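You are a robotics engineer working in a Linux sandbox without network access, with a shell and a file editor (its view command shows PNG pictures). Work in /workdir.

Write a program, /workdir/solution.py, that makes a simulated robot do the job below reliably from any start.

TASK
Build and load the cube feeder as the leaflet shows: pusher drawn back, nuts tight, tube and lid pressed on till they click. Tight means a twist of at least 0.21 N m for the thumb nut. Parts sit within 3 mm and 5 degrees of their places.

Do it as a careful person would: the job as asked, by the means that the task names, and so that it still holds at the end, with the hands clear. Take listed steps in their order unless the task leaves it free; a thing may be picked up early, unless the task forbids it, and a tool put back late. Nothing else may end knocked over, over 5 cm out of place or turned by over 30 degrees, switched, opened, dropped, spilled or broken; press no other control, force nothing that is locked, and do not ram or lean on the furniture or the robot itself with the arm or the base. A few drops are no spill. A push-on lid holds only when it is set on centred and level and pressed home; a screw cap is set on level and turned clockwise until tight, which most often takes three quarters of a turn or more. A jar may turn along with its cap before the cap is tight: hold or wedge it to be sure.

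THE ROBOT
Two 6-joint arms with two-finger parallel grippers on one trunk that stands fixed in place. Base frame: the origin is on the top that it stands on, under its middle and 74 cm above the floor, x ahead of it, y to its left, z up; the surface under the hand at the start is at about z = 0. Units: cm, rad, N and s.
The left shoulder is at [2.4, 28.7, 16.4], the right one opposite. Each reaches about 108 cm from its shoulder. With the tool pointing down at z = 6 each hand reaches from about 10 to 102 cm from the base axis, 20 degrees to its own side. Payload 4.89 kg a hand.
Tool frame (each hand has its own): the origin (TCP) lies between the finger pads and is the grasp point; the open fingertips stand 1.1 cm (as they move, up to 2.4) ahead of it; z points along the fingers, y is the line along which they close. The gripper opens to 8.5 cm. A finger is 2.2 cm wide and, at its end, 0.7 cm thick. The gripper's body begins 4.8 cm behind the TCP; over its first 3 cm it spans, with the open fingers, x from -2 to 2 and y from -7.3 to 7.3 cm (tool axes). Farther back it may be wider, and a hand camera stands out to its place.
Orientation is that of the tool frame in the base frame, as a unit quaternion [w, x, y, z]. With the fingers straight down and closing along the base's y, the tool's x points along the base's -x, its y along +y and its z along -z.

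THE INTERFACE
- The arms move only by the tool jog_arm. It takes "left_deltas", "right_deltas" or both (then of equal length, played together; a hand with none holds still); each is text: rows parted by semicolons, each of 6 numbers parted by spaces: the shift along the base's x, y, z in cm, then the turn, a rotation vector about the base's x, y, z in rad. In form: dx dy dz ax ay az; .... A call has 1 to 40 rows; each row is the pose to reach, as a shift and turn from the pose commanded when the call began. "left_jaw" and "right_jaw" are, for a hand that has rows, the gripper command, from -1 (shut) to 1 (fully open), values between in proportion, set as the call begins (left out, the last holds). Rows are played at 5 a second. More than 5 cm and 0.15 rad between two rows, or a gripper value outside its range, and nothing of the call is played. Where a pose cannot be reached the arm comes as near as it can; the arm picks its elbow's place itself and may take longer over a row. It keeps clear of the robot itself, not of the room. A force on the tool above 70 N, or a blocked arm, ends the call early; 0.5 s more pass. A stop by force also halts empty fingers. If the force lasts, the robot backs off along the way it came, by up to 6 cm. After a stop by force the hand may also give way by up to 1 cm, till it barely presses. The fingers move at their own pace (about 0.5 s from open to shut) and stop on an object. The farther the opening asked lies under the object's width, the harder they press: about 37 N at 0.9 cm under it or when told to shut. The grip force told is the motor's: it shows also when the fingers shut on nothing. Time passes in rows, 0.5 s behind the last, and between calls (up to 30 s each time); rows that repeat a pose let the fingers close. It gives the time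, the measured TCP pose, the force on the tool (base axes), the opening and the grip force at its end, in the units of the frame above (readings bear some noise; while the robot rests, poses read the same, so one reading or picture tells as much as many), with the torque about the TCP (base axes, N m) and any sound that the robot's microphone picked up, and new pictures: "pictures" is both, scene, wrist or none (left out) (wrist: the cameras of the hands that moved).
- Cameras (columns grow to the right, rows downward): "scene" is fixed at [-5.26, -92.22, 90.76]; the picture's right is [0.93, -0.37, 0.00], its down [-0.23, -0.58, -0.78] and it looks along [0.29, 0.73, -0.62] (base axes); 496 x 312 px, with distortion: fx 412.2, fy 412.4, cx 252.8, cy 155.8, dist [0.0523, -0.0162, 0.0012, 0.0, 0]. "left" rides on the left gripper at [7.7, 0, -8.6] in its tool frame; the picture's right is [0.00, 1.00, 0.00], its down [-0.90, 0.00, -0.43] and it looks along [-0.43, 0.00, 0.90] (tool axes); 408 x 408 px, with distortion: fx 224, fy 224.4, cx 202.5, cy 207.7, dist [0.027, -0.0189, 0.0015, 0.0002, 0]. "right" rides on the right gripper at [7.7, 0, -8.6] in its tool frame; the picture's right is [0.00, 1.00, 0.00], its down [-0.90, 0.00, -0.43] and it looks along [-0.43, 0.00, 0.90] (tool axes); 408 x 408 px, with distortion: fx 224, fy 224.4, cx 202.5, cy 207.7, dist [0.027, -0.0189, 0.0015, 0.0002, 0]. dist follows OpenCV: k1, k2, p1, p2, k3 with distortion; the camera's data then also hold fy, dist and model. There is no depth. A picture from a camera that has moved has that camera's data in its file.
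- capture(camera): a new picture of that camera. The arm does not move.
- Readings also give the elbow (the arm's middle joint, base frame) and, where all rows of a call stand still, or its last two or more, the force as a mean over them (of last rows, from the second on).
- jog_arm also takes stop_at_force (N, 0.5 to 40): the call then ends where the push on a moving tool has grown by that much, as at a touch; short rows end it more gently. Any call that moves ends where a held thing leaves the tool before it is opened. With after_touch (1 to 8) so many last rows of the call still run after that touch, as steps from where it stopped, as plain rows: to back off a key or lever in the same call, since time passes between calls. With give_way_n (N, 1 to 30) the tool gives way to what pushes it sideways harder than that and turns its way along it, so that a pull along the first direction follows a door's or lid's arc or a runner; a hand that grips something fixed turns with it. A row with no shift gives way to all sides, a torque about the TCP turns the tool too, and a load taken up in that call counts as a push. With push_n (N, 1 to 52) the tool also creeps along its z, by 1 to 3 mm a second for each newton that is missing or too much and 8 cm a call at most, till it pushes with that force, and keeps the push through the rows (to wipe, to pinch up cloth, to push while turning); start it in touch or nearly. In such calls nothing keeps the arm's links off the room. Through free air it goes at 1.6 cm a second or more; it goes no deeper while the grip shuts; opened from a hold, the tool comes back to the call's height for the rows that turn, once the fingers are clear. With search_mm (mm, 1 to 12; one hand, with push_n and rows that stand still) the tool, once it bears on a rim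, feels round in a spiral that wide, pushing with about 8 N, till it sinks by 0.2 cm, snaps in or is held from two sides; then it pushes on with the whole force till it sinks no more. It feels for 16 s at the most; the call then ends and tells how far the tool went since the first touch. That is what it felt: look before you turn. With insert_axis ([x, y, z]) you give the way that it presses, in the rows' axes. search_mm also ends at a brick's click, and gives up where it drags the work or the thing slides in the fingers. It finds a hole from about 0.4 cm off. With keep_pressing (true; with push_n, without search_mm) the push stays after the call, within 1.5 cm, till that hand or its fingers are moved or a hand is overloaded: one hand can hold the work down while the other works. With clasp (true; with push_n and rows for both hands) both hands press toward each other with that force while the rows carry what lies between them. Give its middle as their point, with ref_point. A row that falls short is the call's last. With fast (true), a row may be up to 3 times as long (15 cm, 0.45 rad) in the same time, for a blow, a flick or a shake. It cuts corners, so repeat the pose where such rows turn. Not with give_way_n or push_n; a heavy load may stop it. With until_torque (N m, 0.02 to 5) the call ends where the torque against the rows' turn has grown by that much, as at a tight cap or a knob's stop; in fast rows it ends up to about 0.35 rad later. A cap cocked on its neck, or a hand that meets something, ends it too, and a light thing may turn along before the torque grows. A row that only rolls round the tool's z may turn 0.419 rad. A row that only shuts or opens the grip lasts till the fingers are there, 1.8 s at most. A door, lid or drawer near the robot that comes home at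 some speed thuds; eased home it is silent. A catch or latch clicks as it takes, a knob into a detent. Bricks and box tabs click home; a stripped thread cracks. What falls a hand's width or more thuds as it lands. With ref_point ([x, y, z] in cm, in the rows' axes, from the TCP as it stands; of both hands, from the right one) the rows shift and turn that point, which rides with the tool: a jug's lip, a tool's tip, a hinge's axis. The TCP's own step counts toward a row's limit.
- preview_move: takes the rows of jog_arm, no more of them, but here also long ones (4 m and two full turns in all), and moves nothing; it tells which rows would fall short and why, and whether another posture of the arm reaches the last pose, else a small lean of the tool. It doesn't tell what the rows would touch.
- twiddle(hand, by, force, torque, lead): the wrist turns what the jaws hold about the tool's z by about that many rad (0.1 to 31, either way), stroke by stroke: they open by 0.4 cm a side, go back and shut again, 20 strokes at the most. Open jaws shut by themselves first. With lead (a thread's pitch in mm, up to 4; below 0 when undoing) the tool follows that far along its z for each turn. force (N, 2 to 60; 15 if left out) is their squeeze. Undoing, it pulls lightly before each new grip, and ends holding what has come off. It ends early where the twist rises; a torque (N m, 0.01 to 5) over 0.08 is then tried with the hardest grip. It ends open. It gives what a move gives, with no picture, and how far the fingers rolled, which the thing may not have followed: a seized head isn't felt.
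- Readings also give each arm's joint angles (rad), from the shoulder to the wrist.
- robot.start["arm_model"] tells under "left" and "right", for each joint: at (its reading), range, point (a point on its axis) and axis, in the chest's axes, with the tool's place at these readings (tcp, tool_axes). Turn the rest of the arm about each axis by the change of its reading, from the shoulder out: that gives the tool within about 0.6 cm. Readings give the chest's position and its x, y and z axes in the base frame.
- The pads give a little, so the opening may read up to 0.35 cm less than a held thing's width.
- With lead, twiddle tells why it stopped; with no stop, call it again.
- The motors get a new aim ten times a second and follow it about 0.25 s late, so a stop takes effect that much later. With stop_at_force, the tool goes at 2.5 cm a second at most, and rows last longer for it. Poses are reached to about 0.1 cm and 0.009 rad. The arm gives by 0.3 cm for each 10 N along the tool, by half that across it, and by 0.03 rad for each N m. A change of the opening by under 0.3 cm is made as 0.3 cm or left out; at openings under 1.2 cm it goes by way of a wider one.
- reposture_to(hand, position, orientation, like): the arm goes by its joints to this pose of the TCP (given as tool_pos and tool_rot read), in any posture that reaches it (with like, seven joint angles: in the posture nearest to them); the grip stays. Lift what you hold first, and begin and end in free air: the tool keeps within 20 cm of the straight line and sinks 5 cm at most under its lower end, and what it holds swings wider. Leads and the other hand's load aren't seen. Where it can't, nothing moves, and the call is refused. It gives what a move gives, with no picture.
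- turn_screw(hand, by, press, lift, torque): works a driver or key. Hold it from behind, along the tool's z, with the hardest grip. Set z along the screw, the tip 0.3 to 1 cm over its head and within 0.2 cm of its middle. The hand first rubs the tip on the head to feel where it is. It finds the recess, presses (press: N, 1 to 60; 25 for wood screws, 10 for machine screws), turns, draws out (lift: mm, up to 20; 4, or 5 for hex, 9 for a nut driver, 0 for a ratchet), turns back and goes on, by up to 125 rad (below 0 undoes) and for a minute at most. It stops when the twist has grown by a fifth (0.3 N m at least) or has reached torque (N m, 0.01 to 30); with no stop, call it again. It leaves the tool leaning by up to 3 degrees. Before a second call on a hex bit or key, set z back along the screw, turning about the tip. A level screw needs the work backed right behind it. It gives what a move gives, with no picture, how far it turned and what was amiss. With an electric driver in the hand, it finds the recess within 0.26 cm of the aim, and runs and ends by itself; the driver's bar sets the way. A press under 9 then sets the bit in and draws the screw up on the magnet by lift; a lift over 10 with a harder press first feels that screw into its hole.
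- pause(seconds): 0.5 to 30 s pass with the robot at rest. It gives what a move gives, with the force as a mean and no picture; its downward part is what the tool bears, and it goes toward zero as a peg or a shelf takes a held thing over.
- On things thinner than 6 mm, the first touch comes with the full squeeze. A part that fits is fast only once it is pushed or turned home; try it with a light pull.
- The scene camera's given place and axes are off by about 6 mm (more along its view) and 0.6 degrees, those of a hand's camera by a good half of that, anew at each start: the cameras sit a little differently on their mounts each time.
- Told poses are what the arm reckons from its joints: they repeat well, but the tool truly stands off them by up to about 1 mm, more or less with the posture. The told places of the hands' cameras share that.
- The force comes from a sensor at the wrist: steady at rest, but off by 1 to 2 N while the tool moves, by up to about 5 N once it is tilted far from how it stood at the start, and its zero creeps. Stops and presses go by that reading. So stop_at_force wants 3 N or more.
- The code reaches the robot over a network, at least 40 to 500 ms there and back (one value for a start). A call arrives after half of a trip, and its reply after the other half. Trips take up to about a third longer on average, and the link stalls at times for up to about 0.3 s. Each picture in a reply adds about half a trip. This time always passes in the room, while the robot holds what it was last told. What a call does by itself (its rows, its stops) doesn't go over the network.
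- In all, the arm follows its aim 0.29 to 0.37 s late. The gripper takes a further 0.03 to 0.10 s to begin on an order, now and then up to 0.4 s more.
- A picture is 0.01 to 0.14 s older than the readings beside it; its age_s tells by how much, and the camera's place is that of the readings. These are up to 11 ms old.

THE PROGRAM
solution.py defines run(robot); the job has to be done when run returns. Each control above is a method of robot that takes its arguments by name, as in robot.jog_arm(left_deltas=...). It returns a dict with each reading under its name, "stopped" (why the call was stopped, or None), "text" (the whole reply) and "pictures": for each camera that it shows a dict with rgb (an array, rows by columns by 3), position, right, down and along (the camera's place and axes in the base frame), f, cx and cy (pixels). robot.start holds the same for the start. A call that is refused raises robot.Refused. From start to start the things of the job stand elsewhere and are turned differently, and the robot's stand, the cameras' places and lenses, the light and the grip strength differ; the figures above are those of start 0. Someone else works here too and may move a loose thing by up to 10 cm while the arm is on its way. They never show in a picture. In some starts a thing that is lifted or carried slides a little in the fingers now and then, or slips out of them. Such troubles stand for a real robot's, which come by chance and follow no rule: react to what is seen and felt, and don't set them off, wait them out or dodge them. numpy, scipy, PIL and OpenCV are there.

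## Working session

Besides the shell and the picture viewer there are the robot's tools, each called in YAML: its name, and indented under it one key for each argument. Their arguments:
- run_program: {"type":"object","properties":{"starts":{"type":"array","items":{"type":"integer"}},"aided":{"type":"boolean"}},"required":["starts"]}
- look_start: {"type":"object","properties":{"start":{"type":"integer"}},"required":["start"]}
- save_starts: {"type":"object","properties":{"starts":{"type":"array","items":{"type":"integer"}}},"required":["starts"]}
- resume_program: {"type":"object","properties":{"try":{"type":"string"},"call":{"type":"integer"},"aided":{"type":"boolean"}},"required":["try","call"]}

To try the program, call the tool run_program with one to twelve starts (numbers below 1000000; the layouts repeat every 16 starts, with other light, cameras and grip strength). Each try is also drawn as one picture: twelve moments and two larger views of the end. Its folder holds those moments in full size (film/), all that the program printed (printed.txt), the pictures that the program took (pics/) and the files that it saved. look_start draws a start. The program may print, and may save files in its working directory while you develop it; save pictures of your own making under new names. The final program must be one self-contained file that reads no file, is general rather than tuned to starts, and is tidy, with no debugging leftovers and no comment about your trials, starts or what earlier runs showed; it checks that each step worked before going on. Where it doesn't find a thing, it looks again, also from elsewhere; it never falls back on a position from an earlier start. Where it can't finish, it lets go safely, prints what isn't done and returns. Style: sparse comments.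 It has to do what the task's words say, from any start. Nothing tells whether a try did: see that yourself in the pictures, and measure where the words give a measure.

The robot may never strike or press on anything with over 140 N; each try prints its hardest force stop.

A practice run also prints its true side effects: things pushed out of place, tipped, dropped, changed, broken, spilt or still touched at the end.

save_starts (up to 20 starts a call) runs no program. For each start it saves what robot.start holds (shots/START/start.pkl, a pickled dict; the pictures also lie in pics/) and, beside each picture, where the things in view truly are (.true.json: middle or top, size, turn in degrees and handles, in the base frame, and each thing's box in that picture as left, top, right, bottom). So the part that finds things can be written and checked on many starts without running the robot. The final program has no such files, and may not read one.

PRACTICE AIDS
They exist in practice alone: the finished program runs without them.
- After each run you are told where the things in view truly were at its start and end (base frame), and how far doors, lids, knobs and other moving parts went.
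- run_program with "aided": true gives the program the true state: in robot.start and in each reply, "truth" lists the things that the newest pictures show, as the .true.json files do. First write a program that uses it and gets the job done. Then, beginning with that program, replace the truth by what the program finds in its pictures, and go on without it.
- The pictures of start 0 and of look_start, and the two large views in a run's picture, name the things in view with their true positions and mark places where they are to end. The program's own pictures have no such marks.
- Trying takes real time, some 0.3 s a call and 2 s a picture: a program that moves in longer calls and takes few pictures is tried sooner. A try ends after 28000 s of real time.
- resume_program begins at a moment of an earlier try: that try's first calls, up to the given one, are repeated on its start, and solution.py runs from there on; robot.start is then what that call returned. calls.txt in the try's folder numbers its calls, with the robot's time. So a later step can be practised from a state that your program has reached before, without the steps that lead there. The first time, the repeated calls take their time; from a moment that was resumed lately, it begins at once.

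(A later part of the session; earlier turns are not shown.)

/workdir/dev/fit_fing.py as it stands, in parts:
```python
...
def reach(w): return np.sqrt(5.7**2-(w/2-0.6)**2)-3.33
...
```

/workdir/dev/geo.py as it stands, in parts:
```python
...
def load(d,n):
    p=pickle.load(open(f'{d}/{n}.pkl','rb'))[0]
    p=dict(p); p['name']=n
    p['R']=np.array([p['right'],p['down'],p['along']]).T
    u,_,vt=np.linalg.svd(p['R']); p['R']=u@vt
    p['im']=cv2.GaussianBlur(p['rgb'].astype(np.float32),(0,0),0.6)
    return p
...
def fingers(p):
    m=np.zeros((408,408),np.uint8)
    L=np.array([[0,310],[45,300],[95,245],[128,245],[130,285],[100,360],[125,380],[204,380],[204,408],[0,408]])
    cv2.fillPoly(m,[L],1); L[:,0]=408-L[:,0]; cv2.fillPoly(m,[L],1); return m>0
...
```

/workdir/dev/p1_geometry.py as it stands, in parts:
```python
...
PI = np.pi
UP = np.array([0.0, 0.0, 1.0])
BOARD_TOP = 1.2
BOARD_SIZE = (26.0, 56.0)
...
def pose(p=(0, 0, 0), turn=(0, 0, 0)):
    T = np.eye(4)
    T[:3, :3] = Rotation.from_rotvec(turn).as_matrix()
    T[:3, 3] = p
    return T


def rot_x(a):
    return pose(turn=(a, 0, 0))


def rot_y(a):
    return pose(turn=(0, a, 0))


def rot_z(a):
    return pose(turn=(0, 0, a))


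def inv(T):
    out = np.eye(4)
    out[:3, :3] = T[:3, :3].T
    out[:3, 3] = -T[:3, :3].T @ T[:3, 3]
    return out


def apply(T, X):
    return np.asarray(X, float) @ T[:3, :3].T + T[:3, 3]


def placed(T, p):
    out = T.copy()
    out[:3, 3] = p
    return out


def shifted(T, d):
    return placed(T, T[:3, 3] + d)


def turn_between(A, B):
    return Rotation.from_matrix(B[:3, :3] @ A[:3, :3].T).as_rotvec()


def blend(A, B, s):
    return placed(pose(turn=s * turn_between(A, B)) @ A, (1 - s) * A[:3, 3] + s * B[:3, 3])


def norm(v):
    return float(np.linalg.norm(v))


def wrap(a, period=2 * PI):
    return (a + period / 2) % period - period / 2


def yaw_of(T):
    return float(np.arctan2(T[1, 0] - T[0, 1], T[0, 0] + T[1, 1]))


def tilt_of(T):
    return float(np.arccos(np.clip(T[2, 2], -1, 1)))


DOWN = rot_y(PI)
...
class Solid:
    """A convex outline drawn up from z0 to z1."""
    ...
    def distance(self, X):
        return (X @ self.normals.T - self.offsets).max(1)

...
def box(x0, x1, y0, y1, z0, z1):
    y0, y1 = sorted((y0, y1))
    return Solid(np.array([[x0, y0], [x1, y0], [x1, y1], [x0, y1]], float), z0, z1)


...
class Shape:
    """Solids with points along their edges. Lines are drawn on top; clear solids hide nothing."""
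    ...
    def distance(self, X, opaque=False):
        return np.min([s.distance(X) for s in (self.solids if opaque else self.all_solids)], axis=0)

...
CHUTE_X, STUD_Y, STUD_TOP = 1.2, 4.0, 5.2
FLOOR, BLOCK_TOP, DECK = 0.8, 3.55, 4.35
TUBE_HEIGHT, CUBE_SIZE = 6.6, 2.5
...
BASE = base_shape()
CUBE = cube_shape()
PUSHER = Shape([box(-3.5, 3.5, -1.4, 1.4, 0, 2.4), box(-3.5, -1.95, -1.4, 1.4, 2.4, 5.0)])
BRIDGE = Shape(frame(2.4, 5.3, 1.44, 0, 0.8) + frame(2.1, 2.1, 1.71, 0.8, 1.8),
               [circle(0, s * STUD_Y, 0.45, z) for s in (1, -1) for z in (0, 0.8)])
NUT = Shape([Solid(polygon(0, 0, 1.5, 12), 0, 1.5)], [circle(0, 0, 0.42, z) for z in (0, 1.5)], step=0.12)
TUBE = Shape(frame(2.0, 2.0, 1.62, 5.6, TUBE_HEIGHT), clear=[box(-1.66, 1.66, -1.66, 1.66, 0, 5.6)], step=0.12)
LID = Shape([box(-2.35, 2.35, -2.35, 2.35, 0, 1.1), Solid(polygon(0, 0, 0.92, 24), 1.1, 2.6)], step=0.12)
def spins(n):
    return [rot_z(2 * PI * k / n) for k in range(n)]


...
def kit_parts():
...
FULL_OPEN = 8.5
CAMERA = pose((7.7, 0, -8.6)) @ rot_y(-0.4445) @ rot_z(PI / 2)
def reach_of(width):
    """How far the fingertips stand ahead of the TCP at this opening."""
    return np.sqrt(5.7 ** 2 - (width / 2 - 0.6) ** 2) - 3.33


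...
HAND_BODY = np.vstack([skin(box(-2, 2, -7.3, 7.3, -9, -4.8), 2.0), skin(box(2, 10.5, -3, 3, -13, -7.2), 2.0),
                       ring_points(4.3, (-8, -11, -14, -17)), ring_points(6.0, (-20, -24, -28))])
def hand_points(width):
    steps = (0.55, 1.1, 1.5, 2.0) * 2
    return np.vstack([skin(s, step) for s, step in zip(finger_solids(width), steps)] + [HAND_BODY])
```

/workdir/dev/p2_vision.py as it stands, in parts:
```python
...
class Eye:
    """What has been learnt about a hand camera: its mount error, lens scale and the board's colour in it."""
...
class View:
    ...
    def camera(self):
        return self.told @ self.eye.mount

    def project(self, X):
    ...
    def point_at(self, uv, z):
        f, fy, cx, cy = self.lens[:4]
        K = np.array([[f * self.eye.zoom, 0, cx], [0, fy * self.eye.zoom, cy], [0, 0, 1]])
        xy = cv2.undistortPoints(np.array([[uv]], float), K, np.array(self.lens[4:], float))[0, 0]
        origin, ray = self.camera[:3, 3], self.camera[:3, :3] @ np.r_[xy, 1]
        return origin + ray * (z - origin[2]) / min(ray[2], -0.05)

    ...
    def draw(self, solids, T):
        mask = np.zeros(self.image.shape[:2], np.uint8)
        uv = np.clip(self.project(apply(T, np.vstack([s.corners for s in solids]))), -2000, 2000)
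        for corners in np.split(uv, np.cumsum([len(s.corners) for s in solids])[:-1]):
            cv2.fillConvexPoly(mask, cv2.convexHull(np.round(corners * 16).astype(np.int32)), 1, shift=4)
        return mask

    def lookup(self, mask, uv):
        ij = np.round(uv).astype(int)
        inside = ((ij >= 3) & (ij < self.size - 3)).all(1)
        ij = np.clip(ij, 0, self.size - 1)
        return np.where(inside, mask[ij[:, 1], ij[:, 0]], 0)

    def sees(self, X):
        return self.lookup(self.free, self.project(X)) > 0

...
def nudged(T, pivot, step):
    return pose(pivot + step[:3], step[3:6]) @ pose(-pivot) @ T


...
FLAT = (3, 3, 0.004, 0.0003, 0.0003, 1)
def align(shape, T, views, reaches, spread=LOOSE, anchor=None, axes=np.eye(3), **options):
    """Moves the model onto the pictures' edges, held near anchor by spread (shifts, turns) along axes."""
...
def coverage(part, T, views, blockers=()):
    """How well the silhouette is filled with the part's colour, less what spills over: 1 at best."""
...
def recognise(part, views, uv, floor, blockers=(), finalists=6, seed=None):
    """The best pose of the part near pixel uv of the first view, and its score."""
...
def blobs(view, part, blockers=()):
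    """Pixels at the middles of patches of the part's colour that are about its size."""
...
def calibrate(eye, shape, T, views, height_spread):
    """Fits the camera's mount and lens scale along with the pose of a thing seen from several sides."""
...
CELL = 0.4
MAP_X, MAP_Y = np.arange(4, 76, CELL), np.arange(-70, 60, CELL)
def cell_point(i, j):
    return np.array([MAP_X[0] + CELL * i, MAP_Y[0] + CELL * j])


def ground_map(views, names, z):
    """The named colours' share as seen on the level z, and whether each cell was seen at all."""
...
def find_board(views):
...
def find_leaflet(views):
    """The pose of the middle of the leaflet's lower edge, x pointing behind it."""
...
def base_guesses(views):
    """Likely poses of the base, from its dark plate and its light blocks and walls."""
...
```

```bash
cd /workdir/dev; cat > p3_motion.py <<'E'


# ---------------------------------------------------------------- arms

class Trouble(Exception):
    """A step did not go as planned and may be tried again."""


def screw(point, axis, angle):
    T = np.eye(4)
    T[:3, :3] = cv2.Rodrigues(axis * angle)[0]
    T[:3, 3] = point - T[:3, :3] @ point
    return T


class Arm:
    def __init__(self, robot, side):
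        self.robot, self.side, self.eye = robot, side, Eye()
        self.sign = 1 if side == "left" else -1
        self.reply = robot.start
        self.part = self.grip = None
        self.calibrated = False
        model = robot.start["arm_model"][side]
        chest = pose(robot.start["chest position"])
        chest[:3, :3] = np.array(robot.start["chest axes"], float).T
        self.live = [i for i, axis in enumerate(model["axis"]) if norm(axis) > 0.5]
        self.points = apply(chest, np.array(model["point"])[self.live])
        self.axes = np.array([chest[:3, :3] @ model["axis"][i] / norm(model["axis"][i]) for i in self.live])
        self.q0, self.range = np.array(model["at"])[self.live], np.array(model["range"])[self.live]
        self.tool0 = self.tool
        self.roll_sign = np.sign(self.axes[-1] @ self.tool0[:3, 2])

    def reading(self, name):
        return self.reply[f"{self.side}_{name}"]

    @property
    def tool(self):
        w, x, y, z = self.reading("tool_rot")
        return pose(self.reading("tool_pos"), Rotation.from_quat([x, y, z, w]).as_rotvec())

    @property
    def width(self):
        return float(np.clip(self.reading("grip_width"), 0, FULL_OPEN))

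    @property
    def force(self):
        return np.array(self.reading("force"), float)

    @property
    def joints(self):
        return np.array(self.reading("joint angles"), float)[self.live]

    def forward(self, q):
        T, columns = np.eye(4), []
        for point, axis, angle in zip(self.points, self.axes, q - self.q0):
            columns.append((apply(T, point), T[:3, :3] @ axis))
            T = T @ screw(point, axis, angle)
        T = T @ self.tool0
        points, axes = map(np.array, zip(*columns))
        return T, np.c_[np.cross(axes, T[:3, 3] - points) / 30, axes].T

    def solve(self, goal, margin=0.06):
        """Joint angles for this tool pose in the arm's own posture, or None where it is out of reach."""
        q = self.q0.copy()
        q[-1] += self.roll_sign * yaw_of(inv(self.tool0) @ goal)
        for _ in range(40):
            T, J = self.forward(q)
            error = np.r_[(goal[:3, 3] - T[:3, 3]) / 30, turn_between(T, goal)]
            if norm(error) < 2e-3:
                q[-1] = wrap(q[-1])
                within = (q > self.range[:, 0] + margin) & (q < self.range[:, 1] - margin)
                return q if within.all() and abs(np.sin(q[4])) > 0.35 else None
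            step = np.linalg.solve(J.T @ J + 1e-3 * np.eye(6), J.T @ error)
            q += step / max(1, np.abs(step).max() / 0.4)
        return None

    def call(self, control, **arguments):
        try:
            self.reply = getattr(self.robot, control)(**arguments)
        except self.robot.Refused as refusal:
            raise Trouble(f"{control} was refused: {refusal}")
        return self.reply

    def rows(self, goals):
        start = self.tool
        return ";".join(" ".join(f"{v:.4f}" for v in np.r_[T[:3, 3] - start[:3, 3], turn_between(start, T)])
                        for T in goals)

    def jog(self, goals, width=None, **options):
        if width is not None:
            options[f"{self.side}_jaw"] = float(np.clip(2 * width / FULL_OPEN - 1, -1, 1))
        return self.call("jog_arm", **{f"{self.side}_deltas": self.rows(goals)}, **options)

    def line(self, A, B, roll=0.0, stride=4.0):
        """Poses from A to B, on which the wrist's last joint takes the given roll."""
        unrolled = B @ rot_z(-roll)
        turn = norm(turn_between(A, unrolled)) + abs(roll)
        n = int(np.ceil(max(norm(B[:3, 3] - A[:3, 3]) / stride, turn / 0.12, 1)))
        return [blend(A, unrolled, s) @ rot_z(s * roll) for s in np.arange(1, n + 1) / n]

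    def follow(self, goals, width=None):
        goals = list(goals)
        while goals:
            start = self.tool
            n = 1
            while n < min(len(goals), 40) and norm(turn_between(start, goals[n])) < 2.5:
                n += 1
            stopped = self.jog(goals[:n], width)["stopped"]
            if stopped:
                raise Trouble(f"the {self.side} arm was stopped: {stopped}")
            goals = goals[n:]

    def move(self, goal, width=None, stride=4.0):
        self.follow(self.line(self.tool, goal, stride=stride), width)

    def set_width(self, width):
        self.follow([self.tool] * 3, width)

    def feel(self, goal, force, stride=0.3):
        """Goes toward goal till the tool meets that force; tells whether it did."""
        stride = max(stride, norm(goal[:3, 3] - self.tool[:3, 3]) / 38)
        stopped = self.jog(self.line(self.tool, goal, stride=stride), stop_at_force=force)["stopped"]
        if stopped and "force" not in stopped:
            raise Trouble(f"the {self.side} arm was stopped: {stopped}")
        return bool(stopped)

    def settle(self, goal, point=(0, 0, 0), tolerance=0.035):
        """Trims the pose till this point of the tool stands over its goal."""
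        for trial in range(7):
            error = apply(goal, point) - apply(self.tool, point)
            turn = turn_between(self.tool, goal)
            if norm(error[:2]) < tolerance + 0.004 * trial and abs(error[2]) < 0.12 and norm(turn) < 0.008:
                return
            gain = 1.0 if norm(error) > 0.15 else 0.7
            step = np.r_[gain * error, turn * (norm(turn) > 0.005)]
            self.move(nudged(self.tool, apply(self.tool, point), step), stride=1.0)

    def look(self):
        picture = self.call("capture", camera=self.side)["pictures"][self.side]
        return View(picture, self.tool, self.width, self.eye)


# ---------------------------------------------------------------- what is in the way

BOARD = Shape([box(-BOARD_SIZE[0] / 2, BOARD_SIZE[0] / 2, -BOARD_SIZE[1] / 2, BOARD_SIZE[1] / 2, -1, BOARD_TOP)], step=9)
LEAFLET = Shape([Solid(np.array([[-0.2, -1], [20, -1], [14, 27], [13, 27], [-0.2, 0.5]]), -21.5, 21.5)], step=9)


class Bench:
    """Where things are, and how near a set of points comes to them."""

    def __init__(self):
        self.parts = kit_parts()
        self.board = self.leaflet = self.base = None
        self.clutter = np.zeros((len(MAP_X), len(MAP_Y)), np.float32)

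    def assembly(self, without=None):
        return [(BASE, self.base)] + [(p.shape, p.pose) for p in self.parts.values() if p.fitted and p is not without]

    def things(self, without=None):
        things = [(p.shape, p.pose) for p in self.parts.values() if p.pose is not None and p is not without]
        if self.base is not None:
            things.append((BASE, self.base))
        if self.leaflet is not None:
            things.append((LEAFLET, self.leaflet @ rot_x(PI / 2)))
        return things

    def ground_gap(self, X):
        gap = X[:, 2]
        return gap if self.board is None else np.minimum(gap, BOARD.distance(apply(inv(self.board), X)))

    def gap(self, X, without=None):
        """Each point's distance from the nearest thing, the table and the board aside; 3 at most."""
        cells = np.round((X[:, :2] - cell_point(0, 0)) / CELL).astype(int)
        cells = np.clip(cells, 0, np.array(self.clutter.shape) - 1)
        heights = self.clutter[cells[:, 0], cells[:, 1]]
        gap = np.where(heights > 0, np.minimum(X[:, 2] - heights, 3.0), 3.0)
        for shape, T in self.things(without):
            local = apply(inv(T), X)
            near = np.linalg.norm(local - shape.middle, axis=1) < shape.radius + 3
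            if near.any():
                gap[near] = np.minimum(gap[near], shape.distance(local[near]))
        return gap

    def room(self, T, points, without=None):
        """The hand's distance from the ground and from things, with more asked for its body."""
        X, extra = apply(T, points), np.clip(-0.2 * (points[:, 2] + 1), 0, 0.8)
        return (self.ground_gap(X) - extra).min(), (self.gap(X, without) - extra).min()

    def level_at(self, point):
        inside = self.board is not None and BOARD.distance(apply(inv(self.board), [[*point[:2], 0]]))[0] < 0
        return BOARD_TOP if inside else 0.0

    def in_work_area(self, point):
        if BOARD.distance(apply(inv(self.board), [[*point[:2], 0]]))[0] > 16:
            return False
        x, y, _ = apply(inv(self.leaflet), point)
        return abs(y) > 21 or x < 0.5 * point[2] - 0.5

    def note_clutter(self, views):
        """Takes whatever is neither table, board nor part of the kit as standing in the way."""
        ground, seen = ground_map(views, ["wood", "board"], 0.6)
        cells = np.argwhere(seen & (ground < 0.3))
        X = np.c_[cell_point(*cells.T).T, np.zeros(len(cells))]
        known = BOARD.distance(apply(inv(self.board), X)) < 1
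        for view in views:
            drawn = sum(view.draw(shape.all_solids, T) for shape, T in self.things())
            known |= view.lookup(cv2.dilate(drawn, np.ones((7, 7), np.uint8)), view.project(X + 0.6 * UP)) > 0
        mask = np.zeros(ground.shape, np.uint8)
        mask[tuple(cells[~known].T)] = 1
        depth = cv2.distanceTransform(cv2.morphologyEx(mask, cv2.MORPH_OPEN, np.ones((2, 2), np.uint8)), cv2.DIST_L2, 3)
        heights = np.where(depth > 0, np.clip(3.5 * (depth * CELL - 0.6), 1.4, 8), 0).astype(np.float32)
        self.clutter = cv2.dilate(heights, np.ones((3, 3), np.uint8))


# ---------------------------------------------------------------- grasps

X_AXIS, Y_AXIS = np.eye(3)[:2]


class Grasp:
    """The pads close along axis on a point of the part; their tips pass it by depth along approach."""

    def __init__(self, point, axis, width, approach, depth, play=0.8):
        self.width, self.depth = width, depth
        self.opening = min(width + 2 * play, FULL_OPEN)
        self.tool = pose(np.asarray(point, float) + (depth - reach_of(width)) * approach)
        self.tool[:3, :3] = np.c_[np.cross(axis, approach), axis, approach]


def round_axes(n):
    return [R[:3, 0] for R in spins(n)]


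def fitting_grasps(part):
    """Grasps from straight above, with which the part can be put in its place."""
    point, axes, width, depth = {
        PUSHER: ((-2.4, 0, 2.6), [Y_AXIS, -Y_AXIS], 2.8, 1.0),
        BRIDGE: ((0, 0, 1.4), round_axes(4), 4.2, 0.42),
        NUT: ((0, 0, 0.9), round_axes(24)[1::2], 2.9, 0.45),
        TUBE: ((0, 0, 6.1), round_axes(4), 4.0, 0.9),
        CUBE: ((0, 0, 2.0), round_axes(4), 2.5, 0.5),
        LID: ((0, 0, 0.7), round_axes(4), 4.7, 0.45)}[part.shape]
    return [Grasp(point, axis, width, -UP, depth, play) for play in (0.9, 0.45) for axis in axes]


def pinches(part):
    """Every pair of faces that the pads can hold: their middle, their normal and their distance."""
    return {
        PUSHER: [((-1.5, 0, 1.3), Y_AXIS, 2.8), ((-2.72, 0, 3.4), Y_AXIS, 2.8), ((-2.72, 0, 3.8), X_AXIS, 1.55),
                 ((0, 0, 1.3), X_AXIS, 7.0), ((0.8, 0, 1.2), UP, 2.4)],
        BRIDGE: [((0, 0, 1.4), X_AXIS, 4.2), ((0, 0, 1.4), Y_AXIS, 4.2)]
        + [((0, y, 0.4), X_AXIS, 4.8) for y in (0, -3.8, 3.8)] + [((0, y, 0.4), UP, 0.8) for y in (-4, 4)],
        NUT: [((0, 0, 0.75), axis, 2.9) for axis in round_axes(24)[1:12:2]] + [((0, 0, 0.75), UP, 1.5)],
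        TUBE: [((0, 0, z), axis, w) for axis in (X_AXIS, Y_AXIS) for z, w in ((6.1, 4.0), (3.3, 3.3), (1.2, 3.3))],
        CUBE: [((0, 0, 1.25), axis, 2.5) for axis in (X_AXIS, Y_AXIS, UP)],
        LID: [((0, 0, 0.6), axis, 4.7) for axis in (X_AXIS, Y_AXIS)]
        + [((0, 0, 1.9), axis, 1.85) for axis in round_axes(8)[:4]]}[part.shape]


def handling_grasps(part):
    """Grasps from all round each pinch, for setting a part down elsewhere or another way up."""
    for point, axis, width in pinches(part):
        first = X_AXIS if abs(axis[2]) > 0.5 else -UP
        for sense, lean, depth in itertools.product((1, -1), np.radians(np.arange(0, 360, 15)), (0.9, 0.45, 0.15, -0.1)):
            approach = pose(turn=axis * lean)[:3, :3] @ first
            yield Grasp(point, sense * axis, width, approach, depth, 0.7)


def lean_of(tool):
    return PI - tilt_of(tool)
E
cat > p4_task.py <<'E'


# ---------------------------------------------------------------- the job

HELD = (0.5, 0.03, 0.5, 0.01, 0.12, 0.01)


def note(*words):
    print(*words)


class Builder:
    def __init__(self, robot):
        self.arms = {side: Arm(robot, side) for side in ("left", "right")}
        self.bench = Bench()
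        self.parts = self.bench.parts
        self.busy = None

    # ---- getting about

    def outline(self, arm, width):
        points = hand_points(width)
        return points if arm.part is None else np.vstack([points, apply(arm.grip, arm.part.shape.points[::3])])

    def travel(self, arm, goal, width=None):
        """Up, across and down, as low as clears everything."""
        q = arm.solve(goal, 0.02)
        if q is None:
            raise Trouble(f"the {arm.side} arm cannot reach {goal[:3, 3].round(1)}")
        start, roll = arm.tool, arm.roll_sign * (q[-1] - arm.joints[-1])
        points = self.outline(arm, max(arm.width, width or 0))
        far = norm(goal[:2, 3] - start[:2, 3]) > 4 or norm(turn_between(start, goal)) > 0.3
        floor = 0 if not far else 3.5 if arm.part else 8.3
        for height in np.arange(min(start[2, 3], goal[2, 3]), 45, 1.5):
            A, B = (placed(T, (*T[:2, 3], max(T[2, 3], height))) for T in (start, goal))
            across = arm.line(A, B, roll, 2.0)
            if all(apply(T, points)[:, 2].min() > floor and self.bench.room(T, points, arm.part)[1] > 0.5 + 0.7 * far
                   for T in [A] + across):
                break
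        path = arm.line(A, B, roll)
        if A[2, 3] > start[2, 3]:
            path = arm.line(start, A) + [A] + path
        if B[2, 3] > goal[2, 3]:
            path += [B] + arm.line(B, goal, stride=3.0)
        arm.follow(path + [goal], width)
        if norm(arm.tool[:3, 3] - goal[:3, 3]) > 0.3 or norm(turn_between(arm.tool, goal)) > 0.02:
            arm.move(goal)
        if norm(arm.tool[:3, 3] - goal[:3, 3]) > 0.5 or norm(turn_between(arm.tool, goal)) > 0.04:
            raise Trouble(f"the {arm.side} arm fell short of {goal[:3, 3].round(1)}")

    def park(self, arm):
        self.travel(arm, placed(DOWN, (40, arm.sign * 44, 30)))

    def take_turn(self, arm):
        """Gets the other arm out of the way."""
        if self.busy is not arm:
            self.park(next(other for other in self.arms.values() if other is not arm))
            self.busy = arm

    def can_be_at(self, arm, T):
        return min(self.bench.room(T, hand_points(FULL_OPEN))) > 1.0 and arm.solve(T) is not None

    def view_poses(self, arm, point, offsets, yaw):
        """Tool poses that put the camera at these offsets from a point, turned as near to yaw as can be reached."""
        for rise, lean, turn in itertools.product((0, 3, 7), (0, 0.3), (0, 0.6, -0.6, 1.3, -1.3, 2.1, -2.1, PI)):
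            R = rot_z(yaw + turn) @ rot_y(lean) @ DOWN
            poses = [placed(R, point + apply(rot_z(yaw + turn), offset) + rise * UP - apply(R, CAMERA[:3, 3]))
                     for offset in offsets]
            if all(self.can_be_at(arm, T) for T in poses):
                return poses
        raise Trouble(f"the {arm.side} camera cannot get a view of {point.round(1)}")

    def look_at(self, arm, point, offsets, yaw=0.0):
        self.take_turn(arm)
        views = []
        for T in self.view_poses(arm, np.asarray(point, float), offsets, yaw):
            self.travel(arm, T, FULL_OPEN)
            views.append(arm.look())
        return views

    # ---- finding things

    def survey(self, x=36.0, height=42.0):
        R, views = rot_y(0.21) @ DOWN, []
        for side, ys in (("left", (24, 4)), ("right", (-16, -36))):
            arm = self.arms[side]
            if arm.tool[2, 3] < 29:
                self.travel(arm, placed(arm.tool, (*arm.tool[:2, 3], 31)))
            self.take_turn(arm)
            for y in ys[::arm.sign]:
                self.travel(arm, placed(R, (x, y, height) - apply(R, CAMERA[:3, 3])), FULL_OPEN)
                views.append(arm.look())
        return views

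    def sight_base(self, views):
        fits = []
        for T in base_guesses(views):
            near = sorted(views, key=lambda v: norm(v.camera[:2, 3] - T[:2, 3]))[:1]
            blockers = [(shape, T @ inv(self.bench.base) @ place) for shape, place in self.bench.assembly()[1:]]
            T = align(BASE, T, near, (5, 4, 3, 2, 1.5), (3, 3, 0.3, 0.01, 0.01, 1), blockers=blockers)
            fits.append((support(BASE, T, near, blockers=blockers), T))
        score, T = max(fits, key=lambda f: f[0], default=(0, None))
        note("base seen", [round(f[0], 2) for f in fits])
        if score < 0.45:
            raise Trouble("the feeder base is not in view")
        self.move_base(placed(T, (*T[:2, 3], BOARD_TOP)))

    def move_base(self, T):
        for part in self.parts.values():
            if part.fitted:
                part.pose = T @ inv(self.bench.base) @ part.pose
        self.bench.base = T

    def calibrate_arm(self, arm):
        middle = apply(self.bench.base, (0, 0, 3))
        views = self.look_at(arm, middle, [(-1, 0, 24)])
        for yaw, offset in ((0.0, (-10, 0, 15)), (1.5, (-7, 0, 16)), (-1.5, (-7, 0, 16)), (-2.4, (-4, 0, 17))):
            views += self.look_at(arm, middle, [offset], arm.sign * yaw)
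        T = calibrate(arm.eye, BASE, self.bench.base, views, 0.02)
        scores = [support(BASE, T, [view]) for view in views]
        note("calibrated", arm.side, np.round(scores, 2), arm.eye.mount[:3, 3].round(3),
             np.degrees(turn_between(np.eye(4), arm.eye.mount)).round(2), round(arm.eye.zoom, 4),
             T[:3, 3].round(2), np.degrees(turn_between(np.eye(4), T)).round(2))
        if min(scores) < 0.5:
            arm.eye.mount, arm.eye.zoom = np.eye(4), 1.0
            raise Trouble("the views of the base do not agree")
        arm.calibrated = True
        self.move_base(T)

    def candidates(self, part, views):
        """Scored poses of the part wherever its colour shows in the work area, best first."""
        blockers = self.bench.assembly() if part.colour == "dark" else self.bench.assembly()[1:]
        spots = [(view, uv, view.point_at(uv, 2.5)) for view in views for uv in blobs(view, part, blockers)]
        spots.sort(key=lambda s: norm(s[2] - s[0].camera[:3, 3]))
        done, found = [], []
        for view, uv, point in spots:
            if any(norm(point - p) < 1.5 for p in done) or not self.bench.in_work_area(view.point_at(uv, 2 * part.shape.middle[2])):
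                continue
            done.append(point)
            others = sorted((v for v in views if v is not view and v.sees(point)[0]),
                            key=lambda v: norm(v.camera[:3, 3] - point))
            score, T = recognise(part, [view] + others[:1], uv, self.bench.level_at(point), blockers, 3)
            if self.bench.in_work_area(apply(T, part.shape.middle)):
                found.append((score, T))
        return sorted(found, key=lambda f: -f[0])

    def is_taken(self, part, T):
        """Whether another part is known to be there."""
        middle = apply(T, part.shape.middle)
        return any(other.pose is not None and other is not part and other.colour == part.colour
                   and other.shape.distance(apply(inv(other.pose), [middle]))[0] < 0.6 for other in self.parts.values())

    def sight(self, part, views):
        found = [(score, T) for score, T in self.candidates(part, views) if score > 0.55 and not self.is_taken(part, T)]
        part.pose = found[0][1] if found else None
        note("sighted", part.name, [(round(s, 2), apply(T, part.shape.middle).round(1), round(np.degrees(tilt_of(T)))) for s, T in found[:3]])

    def take_stock(self):
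        bench = self.bench
        views = self.survey()
        bench.board, bench.leaflet = find_board(views), find_leaflet(views)
        if bench.board is None or bench.leaflet is None:
            raise Trouble("the board or the leaflet is not in view")
        self.sight_base(views)
        for side in ("right", "left"):
            if not self.arms[side].calibrated:
                self.calibrate_arm(self.arms[side])
        bench.board, bench.leaflet = find_board(views), find_leaflet(views)
        for part in self.parts.values():
            self.sight(part, views)
        bench.note_clutter(views)

    def examine(self, arm, part):
        """Measures a loose part from close by."""
        middle = apply(part.pose, part.shape.middle)
        top = apply(part.pose, part.shape.corners)[:, 2].max()
        views = self.look_at(arm, (*middle[:2], top), [(-1, 4.5, 15), (-8, -4.5, 15)])
        blockers = self.bench.assembly() if part.colour == "dark" else []
        centre = apply(part.pose, np.vstack([s.corners for s in part.shape.solids]).mean(0))
        score, T = recognise(part, views, views[0].project(centre)[0], self.bench.level_at(middle), blockers, 6, part.pose)
        note("examined", part.name, round(score, 2), apply(T, part.shape.middle).round(2), np.degrees([yaw_of(T), tilt_of(T)]).round(1))
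        if score < 0.6:
            raise Trouble(f"the {part.name} is not where it was")
        part.pose = self.steadied(part, T, views, blockers)
        return views

    def steadied(self, part, T, views, blockers=()):
        """A part that is nearly level lies quite level."""
        if tilt_of(T) > 0.07:
            return T
        T = nudged(rot_z(yaw_of(T)), np.zeros(3), np.r_[T[:3, 3], 0, 0, 0])
        return align(part.shape, T, views, (1.5, 1.2), (3, 3, 0.3, 1e-4, 1e-4, 1), blockers=blockers)

    # ---- picking up and putting down

    def grasp_room(self, part, grasp, T):
        """How freely the open hand comes down to this grasp on the part lying at T; below 0 if it does not."""
        points, tool = hand_points(grasp.opening), T @ grasp.tool
        drop = reach_of(grasp.width) - reach_of(grasp.opening)
        rooms = [self.bench.room(tool @ pose((0, 0, z)), points, part) for z in (drop, -1.5, -3.5)]
        ground, things = np.min(rooms, axis=0)
        return min(3 * (ground - 0.1), things - 0.2, 1.0)

    def pick(self, arm, part, grasp, views):
        """Checks from just above that the part is still there, takes it and lifts it."""
        self.travel(arm, part.pose @ grasp.tool @ pose((0, 0, -3.5)), grasp.opening)
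        view = arm.look()
        blockers = self.bench.assembly() if part.colour == "dark" else []
        T = align(part.shape, part.pose, [view], (4, 3, 2), (1, 1, 0.1, 0.01, 0.01, 0.3), held=True)
        there = support(part.shape, T, [view], held=True)
        note("above", part.name, round(there, 2), (T[:3, 3] - part.pose[:3, 3]).round(2), round(coverage(part, T, [view]), 2))
        if there < 0.45 or norm(apply(T, part.shape.middle) - apply(part.pose, part.shape.middle)) > 0.35:
            raise Trouble(f"the {part.name} has moved")
        part.pose = self.steadied(part, align(part.shape, part.pose, views + [view], (2, 1.5, 1.2), blockers=blockers),
                                  views + [view], blockers)
        goal = part.pose @ grasp.tool
        if arm.feel(goal, 6, 0.5) and norm(arm.tool[:3, 3] - goal[:3, 3]) > 0.3:
            arm.move(arm.tool @ pose((0, 0, -4)))
            raise Trouble(f"the fingers met something beside the {part.name}")
        arm.settle(goal, tolerance=0.07)
        arm.set_width(grasp.width + 0.3)
        arm.set_width(0)
        note("gripped", part.name, arm.width, arm.reading("finger_force"), arm.force)
        if not grasp.width - 0.5 < arm.width < grasp.width + 0.3:
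            arm.set_width(grasp.opening)
            arm.move(arm.tool @ pose((0, 0, -4)))
            raise Trouble(f"the fingers did not close on the {part.name}")
        arm.part, arm.grip, part.pose = part, self.centred(inv(arm.tool) @ part.pose, grasp), None
        arm.move(shifted(arm.tool, 3 * UP), stride=1.0)

    @staticmethod
    def centred(grip, grasp):
        """The pads square and centre the part; only its place between them is kept."""
        error = grip @ grasp.tool
        return pose((error[0, 3], 0, error[2, 3]), (0, turn_between(np.eye(4), error)[1], 0)) @ inv(grasp.tool)

    def check_grip(self, arm, view):
        """Measures how the part sits between the fingers."""
        part, expected = arm.part, view.tool @ arm.grip
        options = dict(axes=view.tool[:3, :3], anchor=expected, held=True)
        T = align(part.shape, expected, [view], (4, 3, 2, 1.5, 1.2), HELD, **options)
        score = support(part.shape, T, [view], held=True)
        slide = view.tool[:3, :3].T @ (apply(T, part.shape.middle) - apply(expected, part.shape.middle))
        turn = view.tool[:3, :3].T @ turn_between(expected, T)
        note("in hand", part.name, round(score, 2), slide.round(3), np.degrees(turn).round(2))
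        arm.grip = inv(view.tool) @ T

    def release(self, arm, opening, rise=4.0):
        part = arm.part
        part.pose = arm.tool @ arm.grip
        arm.part = None
        arm.set_width(opening)
        arm.move(arm.tool @ pose((0, 0, -rise)), stride=1.5)

    def place_of(self, part):
        """Where the part belongs, and how far above that it first comes near other parts."""
        parts, chute = self.parts, self.bench.base @ pose((CHUTE_X, 0, 0))
        if part.shape is PUSHER:
            return self.bench.base @ pose((-3.83, 0, FLOOR)), BLOCK_TOP - FLOOR
        if part.shape is BRIDGE:
            return chute @ pose((0, 0, BLOCK_TOP)), STUD_TOP - BLOCK_TOP
        if part.shape is NUT:
            return chute @ pose((0, STUD_Y if part.name == "first nut" else -STUD_Y, DECK)), STUD_TOP - DECK
        if part.shape is TUBE:
            return (parts["bridge"].pose if parts["bridge"].fitted else chute @ pose((0, 0, BLOCK_TOP))) @ pose((0, 0, 0.8)), 1.0
        mouth = parts["tube"].pose @ pose((0, 0, TUBE_HEIGHT))
        return (mouth @ pose((0, 0, -1.3)), 1.3) if part.shape is CUBE else (mouth @ pose((0, 0, -0.7)), 0.7)

    def fitting_plan(self, arm, part):
        """The best grasp that both takes the part where it lies and puts it in its place."""
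        place, options = self.place_of(part)[0], []
        for grasp in fitting_grasps(part):
            tool = part.pose @ grasp.tool
            room = self.grasp_room(part, grasp, part.pose)
            if room > 0:
                options.append((room + 0.3 * grasp.opening + 0.15 * np.cos(yaw_of(tool @ DOWN)), grasp, tool))
        for _, grasp, tool in sorted(options, key=lambda o: -o[0]):
            if any(arm.solve(tool @ pose((0, 0, z))) is None for z in (0, -4)):
                continue
            ends = [(S, place @ S @ grasp.tool) for S in part.symmetries if S[2, 2] > 0.9]
            if part.shape is NUT:
                ends = [(S, T) for S, T in ends if abs(T[:3, 1] @ self.bench.base[:3, 1]) < 0.3]
            for S, end in sorted(ends, key=lambda e: abs(yaw_of(e[1] @ DOWN))):
                high = shifted(end, 1.0 * UP)
                if arm.solve(end, 0.2) is not None and self.bench.gap(apply(high, HAND_BODY), part).min() > 1:
                    return grasp, S
        return None

    def arm_for(self, part):
        return self.arms["left" if part.pose[1, 3] > self.bench.board[1, 3] + (-8 if part.shape in (PUSHER, BRIDGE, NUT) else 8) else "right"]

    def fetch(self, part):
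        arm = self.arm_for(part)
        views = self.examine(arm, part)
        grasp, symmetry = self.fitting_plan(arm, part)
        self.pick(arm, part, grasp, views)
        return arm, symmetry

    # ---- fitting

    def track_base(self, view, held=()):
        blockers = self.bench.assembly()[1:] + list(held)
        T = align(BASE, self.bench.base, [view], (4, 3, 2, 1.5, 1.2), FLAT, blockers=blockers)
        score = support(BASE, T, [view], blockers=blockers)
        note("base", round(score, 2), (T[:3, 3] - self.bench.base[:3, 3]).round(3), round(np.degrees(wrap(yaw_of(T) - yaw_of(self.bench.base))), 2))
        if score < 0.45:
            raise Trouble("the feeder base has moved")
        self.move_base(T)

    def track(self, part, views, held=(), spread=(1, 1, 0.02, 0.003, 0.003, 0.2)):
        blockers = self.bench.assembly(part) + list(held)
        T = align(part.shape, part.pose, views, (3, 2, 1.5, 1.2), spread, blockers=blockers)
        score = support(part.shape, T, views, blockers=blockers)
        rel = inv(self.bench.base) @ T
        note("tracked", part.name, round(score, 2), (T[:3, 3] - part.pose[:3, 3]).round(3), rel[:3, 3].round(2), np.degrees(turn_between(np.eye(4), rel)).round(1))
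        part.pose = T
        return score

    def line_up(self, arm, symmetry, hover):
        """Brings the held part to just above its place, by a picture that shows both."""
        part = arm.part
        place, entry = self.place_of(part)
        self.travel(arm, shifted(place @ symmetry, (entry + hover) * UP) @ inv(arm.grip))
        view = arm.look()
        self.check_grip(arm, view)
        held = [(part.shape, view.tool @ arm.grip)]
        self.track_base(view, held)
        if part.shape in (TUBE, CUBE, LID):
            self.track(self.parts["bridge" if part.shape is TUBE else "tube"], [view], held)
        place, entry = self.place_of(part)
        goal = place @ symmetry @ inv(arm.grip)
        arm.settle(shifted(goal, (entry + 0.2) * UP), arm.grip[:3, 3])
        return goal, entry
E
cat > dbg.py <<'E'


# ==== dev hooks
import pickle as _pk, time as _time
_LOG=[]
_old_look=Arm.look
def _look(self):
    v=_old_look(self); _LOG.append(v); v.n=len(_LOG)-1
    _pk.dump((self.side,self.reply['pictures'][self.side],v.tool,v.width,self.eye.mount,self.eye.zoom,self.eye.tint),open('v%03d.pkl'%v.n,'wb'))
    return v
Arm.look=_look
_NC=[0]; _T=[0]
_old_call=Arm.call
def _call(self,control,**a):
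    r=_old_call(self,control,**a); _NC[0]+=1; _T[0]=r.get('time',0)
    extra={k:v for k,v in r.items() if not k.startswith(('left_','right_','chest','left ','right ')) and k not in('text','pictures','truth','time','stopped')}
    if r['stopped'] or extra: note('   >',control,(r['stopped'] or '')[:150],extra or '',self.tool[:3,3].round(2),self.force)
    return r
Arm.call=_call
def note(*w): print('[c%d v%d %ds]'%(_NC[0],len(_LOG)-1,_T[0]),*w)
_old_support=support
def support(shape,T,views,**o):
    s=_old_support(shape,T,views,**o)
    if len(views)<=2 and views[0].camera[2,3]<38:
        with open('fits.pkl','ab') as f: _pk.dump((_SH[shape],T,[v.n for v in views],s),f)
    return s
_SH={BASE:'BASE',CUBE:'CUBE',PUSHER:'PUSHER',BRIDGE:'BRIDGE',NUT:'NUT',TUBE:'TUBE',LID:'LID'}
def save_state(b,name):
    st=dict(bench={k:getattr(b.bench,k) for k in('board','leaflet','base','clutter')},parts={n:(p.pose,p.fitted) for n,p in b.parts.items()},
      arms={s:{k:(v.name if isinstance(v,Part) else v.__dict__ if k=='eye' else v) for k,v in a.__dict__.items() if k not in('robot','reply')} for s,a in b.arms.items()},busy=b.busy.side,extra=getattr(b,'extra',None))
    _pk.dump(st,open(name+'.state','wb')); note('STATE',name)
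def load_state(robot,path):
    st=_pk.load(open(path,'rb')); b=Builder.__new__(Builder); b.bench=Bench(); b.parts=b.bench.parts; b.bench.__dict__.update(st['bench']); b.arms={}
    for n,(T,f) in st['parts'].items(): b.parts[n].pose,b.parts[n].fitted=T,f
    for s,d in st['arms'].items():
        a=Arm.__new__(Arm); a.__dict__.update(d); a.robot,a.reply=robot,robot.start; a.eye=Eye(); a.eye.__dict__.update(d['eye']); a.part=b.parts.get(d['part']); b.arms[s]=a
    b.busy=b.arms[st['busy']]; b.extra=st['extra']; return b
E
cat > x1.py <<'E'
def run(robot):
    b=Builder(robot); b.take_stock(); save_state(b,'stock')
    for name in ('pusher','bridge','first nut'):
        part=b.parts[name]
        arm,S=b.fetch(part)
        goal,entry=b.line_up(arm,S,1.2)
        b.extra=(goal,entry); save_state(b,name.replace(' ','_'))
        hit=arm.feel(shifted(goal,-.3*UP),5,.2)
        note('down',hit,(arm.tool[:3,3]-goal[:3,3]).round(2),arm.force)
        if name=='first nut': arm.look(); break
        b.release(arm,arm.width+1.0); part.fitted=True
        v=arm.look(); b.track_base(v); b.track(part,[v])
E
cat > mk.sh <<'E'
#!/bin/bash
# mk.sh [extra files]: build a dev solution
cd /workdir/dev; cat p1_geometry.py p2_vision.py p3_motion.py p4_task.py "$@" > ../solution.py; python3 -m py_compile ../solution.py
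E
chmod +x mk.sh; ./mk.sh dbg.py x1.py
```

```text
(no output)
```

run_program:
  starts: [10]

```text
start 10: the program crashed; ended at 5 s after 3 calls; force stops 0; side effects: none; picture: runs/008_start10/film.png
truly, at the start (base frame, cm): feeder base middle [37.0, -5.0, 3.8], turned -90.0 degrees; pusher middle [41.1, 8.3, 3.7], turned -8.0 degrees; bridge plate middle [27.9, 17.1, 2.1], turned -109.0 degrees; test cube middle [23.6, -35.1, 1.3], turned -125.0 degrees; test cube middle [38.0, -22.4, 2.5], turned -81.0 degrees; test cube middle [27.3, -17.9, 2.5], turned -5.0 degrees; thumb nut middle [26.0, 7.9, 2.0], turned -17.0 degrees; thumb nut middle [41.6, 24.0, 1.2], turned 27.0 degrees; cube tube middle [49.6, -10.1, 4.5], turned 173.0 degrees; tube lid middle [28.8, -28.4, 2.5], turned -93.0 degrees; feeder leaflet middle [63.0, -5.0, 13.3], turned -90.0 degrees; blue plug middle [50.8, 32.7, 0.7], turned -176.0 degrees; blue plug middle [54.2, 32.7, 0.7], turned -15.0 degrees; green plug middle [47.2, 32.7, 0.7], turned -5.0 degrees; green plug middle [43.8, 32.7, 0.7], turned -64.0 degrees; white plug middle [40.2, 32.7, 0.7], turned -5.0 degrees
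truly, at the end (base frame, cm): feeder base middle [37.0, -5.0, 3.8], turned -90.0 degrees; pusher middle [41.1, 8.3, 3.7], turned -8.0 degrees; bridge plate middle [27.9, 17.1, 2.1], turned -109.0 degrees; test cube middle [23.6, -35.1, 1.3], turned -125.0 degrees; test cube middle [38.0, -22.4, 2.5], turned -81.0 degrees; test cube middle [27.3, -17.9, 2.5], turned -5.0 degrees; thumb nut middle [26.0, 7.9, 2.0], turned -17.0 degrees; thumb nut middle [41.6, 24.0, 1.2], turned 27.0 degrees; cube tube middle [49.6, -10.1, 4.5], turned 173.0 degrees; tube lid middle [28.8, -28.4, 2.5], turned -93.0 degrees; green t-shirt middle [34.0, -59.3, 2.5], its own corners (two of the hem, then the upper outer ends) [[37.8, -60.8, 0.2], [33.7, -55.9, 3.9], [31.8, -48.6, 1.8], [39.2, -69.8, 0.1]], the middle of its top edge [22.1, -54.0, 0.5], 23% lying open; white plug middle [40.2, 32.7, 0.7], turned -5.0 degrees; green plug middle [43.8, 32.7, 0.7], turned -64.0 degrees; white plug middle [36.8, 32.7, 0.7], turned -64.0 degrees; green plug middle [47.2, 32.7, 0.7], turned -5.0 degrees; red plug middle [33.2, 32.7, 0.7], turned -4.0 degrees
Traceback (most recent call last):
  File "solution.py", line 1330, in run
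    b=Builder(robot); b.take_stock(); save_state(b,'stock')
                      ~~~~~~~~~~~~^^
  File "solution.py", line 1118, in take_stock
    views = self.survey()
  File "solution.py", line 1050, in survey
    views.append(arm.look())
                 ~~~~~~~~^^
  File "solution.py", line 1299, in _look
    v=_old_look(self); _LOG.append(v); v.n=len(_LOG)-1
  File "solution.py", line 826, in look
    picture = self.call("capture", camera=self.side)["pictures"][self.side]
              ~~~~~~~~~^^^^^^^^^^^^^^^^^^^^^^^^^^^^^
  File "solution.py", line 1308, in _call
    if r['stopped'] or extra: note('   >',control,(r['stopped'] or '')[:150],extra or '',self.tool[:3,3].round(2),self.force)
                                                                                         ^^^^^^^^^
  File "solution.py", line 725, in tool
    w, x, y, z = self.reading("tool_rot")
                 ~~~~~~~~~~~~^^^^^^^^^^^^
  File "solution.py", line 721, in reading
    return self.reply[f"{self.side}_{name}"]
           ~~~~~~~~~~^^^^^^^^^^^^^^^^^^^^^^^
KeyError: 'left_tool_rot'
```

```bash
cd /workdir; cat runs/008_start10/printed.txt | sed 's/array//g' | cut -c1-250 | head -30
```

```text
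Traceback (most recent call last):
  File "solution.py", line 1330, in run
    b=Builder(robot); b.take_stock(); save_state(b,'stock')
                      ~~~~~~~~~~~~^^
  File "solution.py", line 1118, in take_stock
    views = self.survey()
  File "solution.py", line 1050, in survey
    views.append(arm.look())
                 ~~~~~~~~^^
  File "solution.py", line 1299, in _look
    v=_old_look(self); _LOG.append(v); v.n=len(_LOG)-1
  File "solution.py", line 826, in look
    picture = self.call("capture", camera=self.side)["pictures"][self.side]
              ~~~~~~~~~^^^^^^^^^^^^^^^^^^^^^^^^^^^^^
  File "solution.py", line 1308, in _call
    if r['stopped'] or extra: note('   >',control,(r['stopped'] or '')[:150],extra or '',self.tool[:3,3].round(2),self.force)
                                                                                         ^^^^^^^^^
  File "solution.py", line 725, in tool
    w, x, y, z = self.reading("tool_rot")
                 ~~~~~~~~~~~~^^^^^^^^^^^^
  File "solution.py", line 721, in reading
    return self.reply[f"{self.side}_{name}"]
           ~~~~~~~~~~^^^^^^^^^^^^^^^^^^^^^^^
KeyError: 'left_tool_rot'
```

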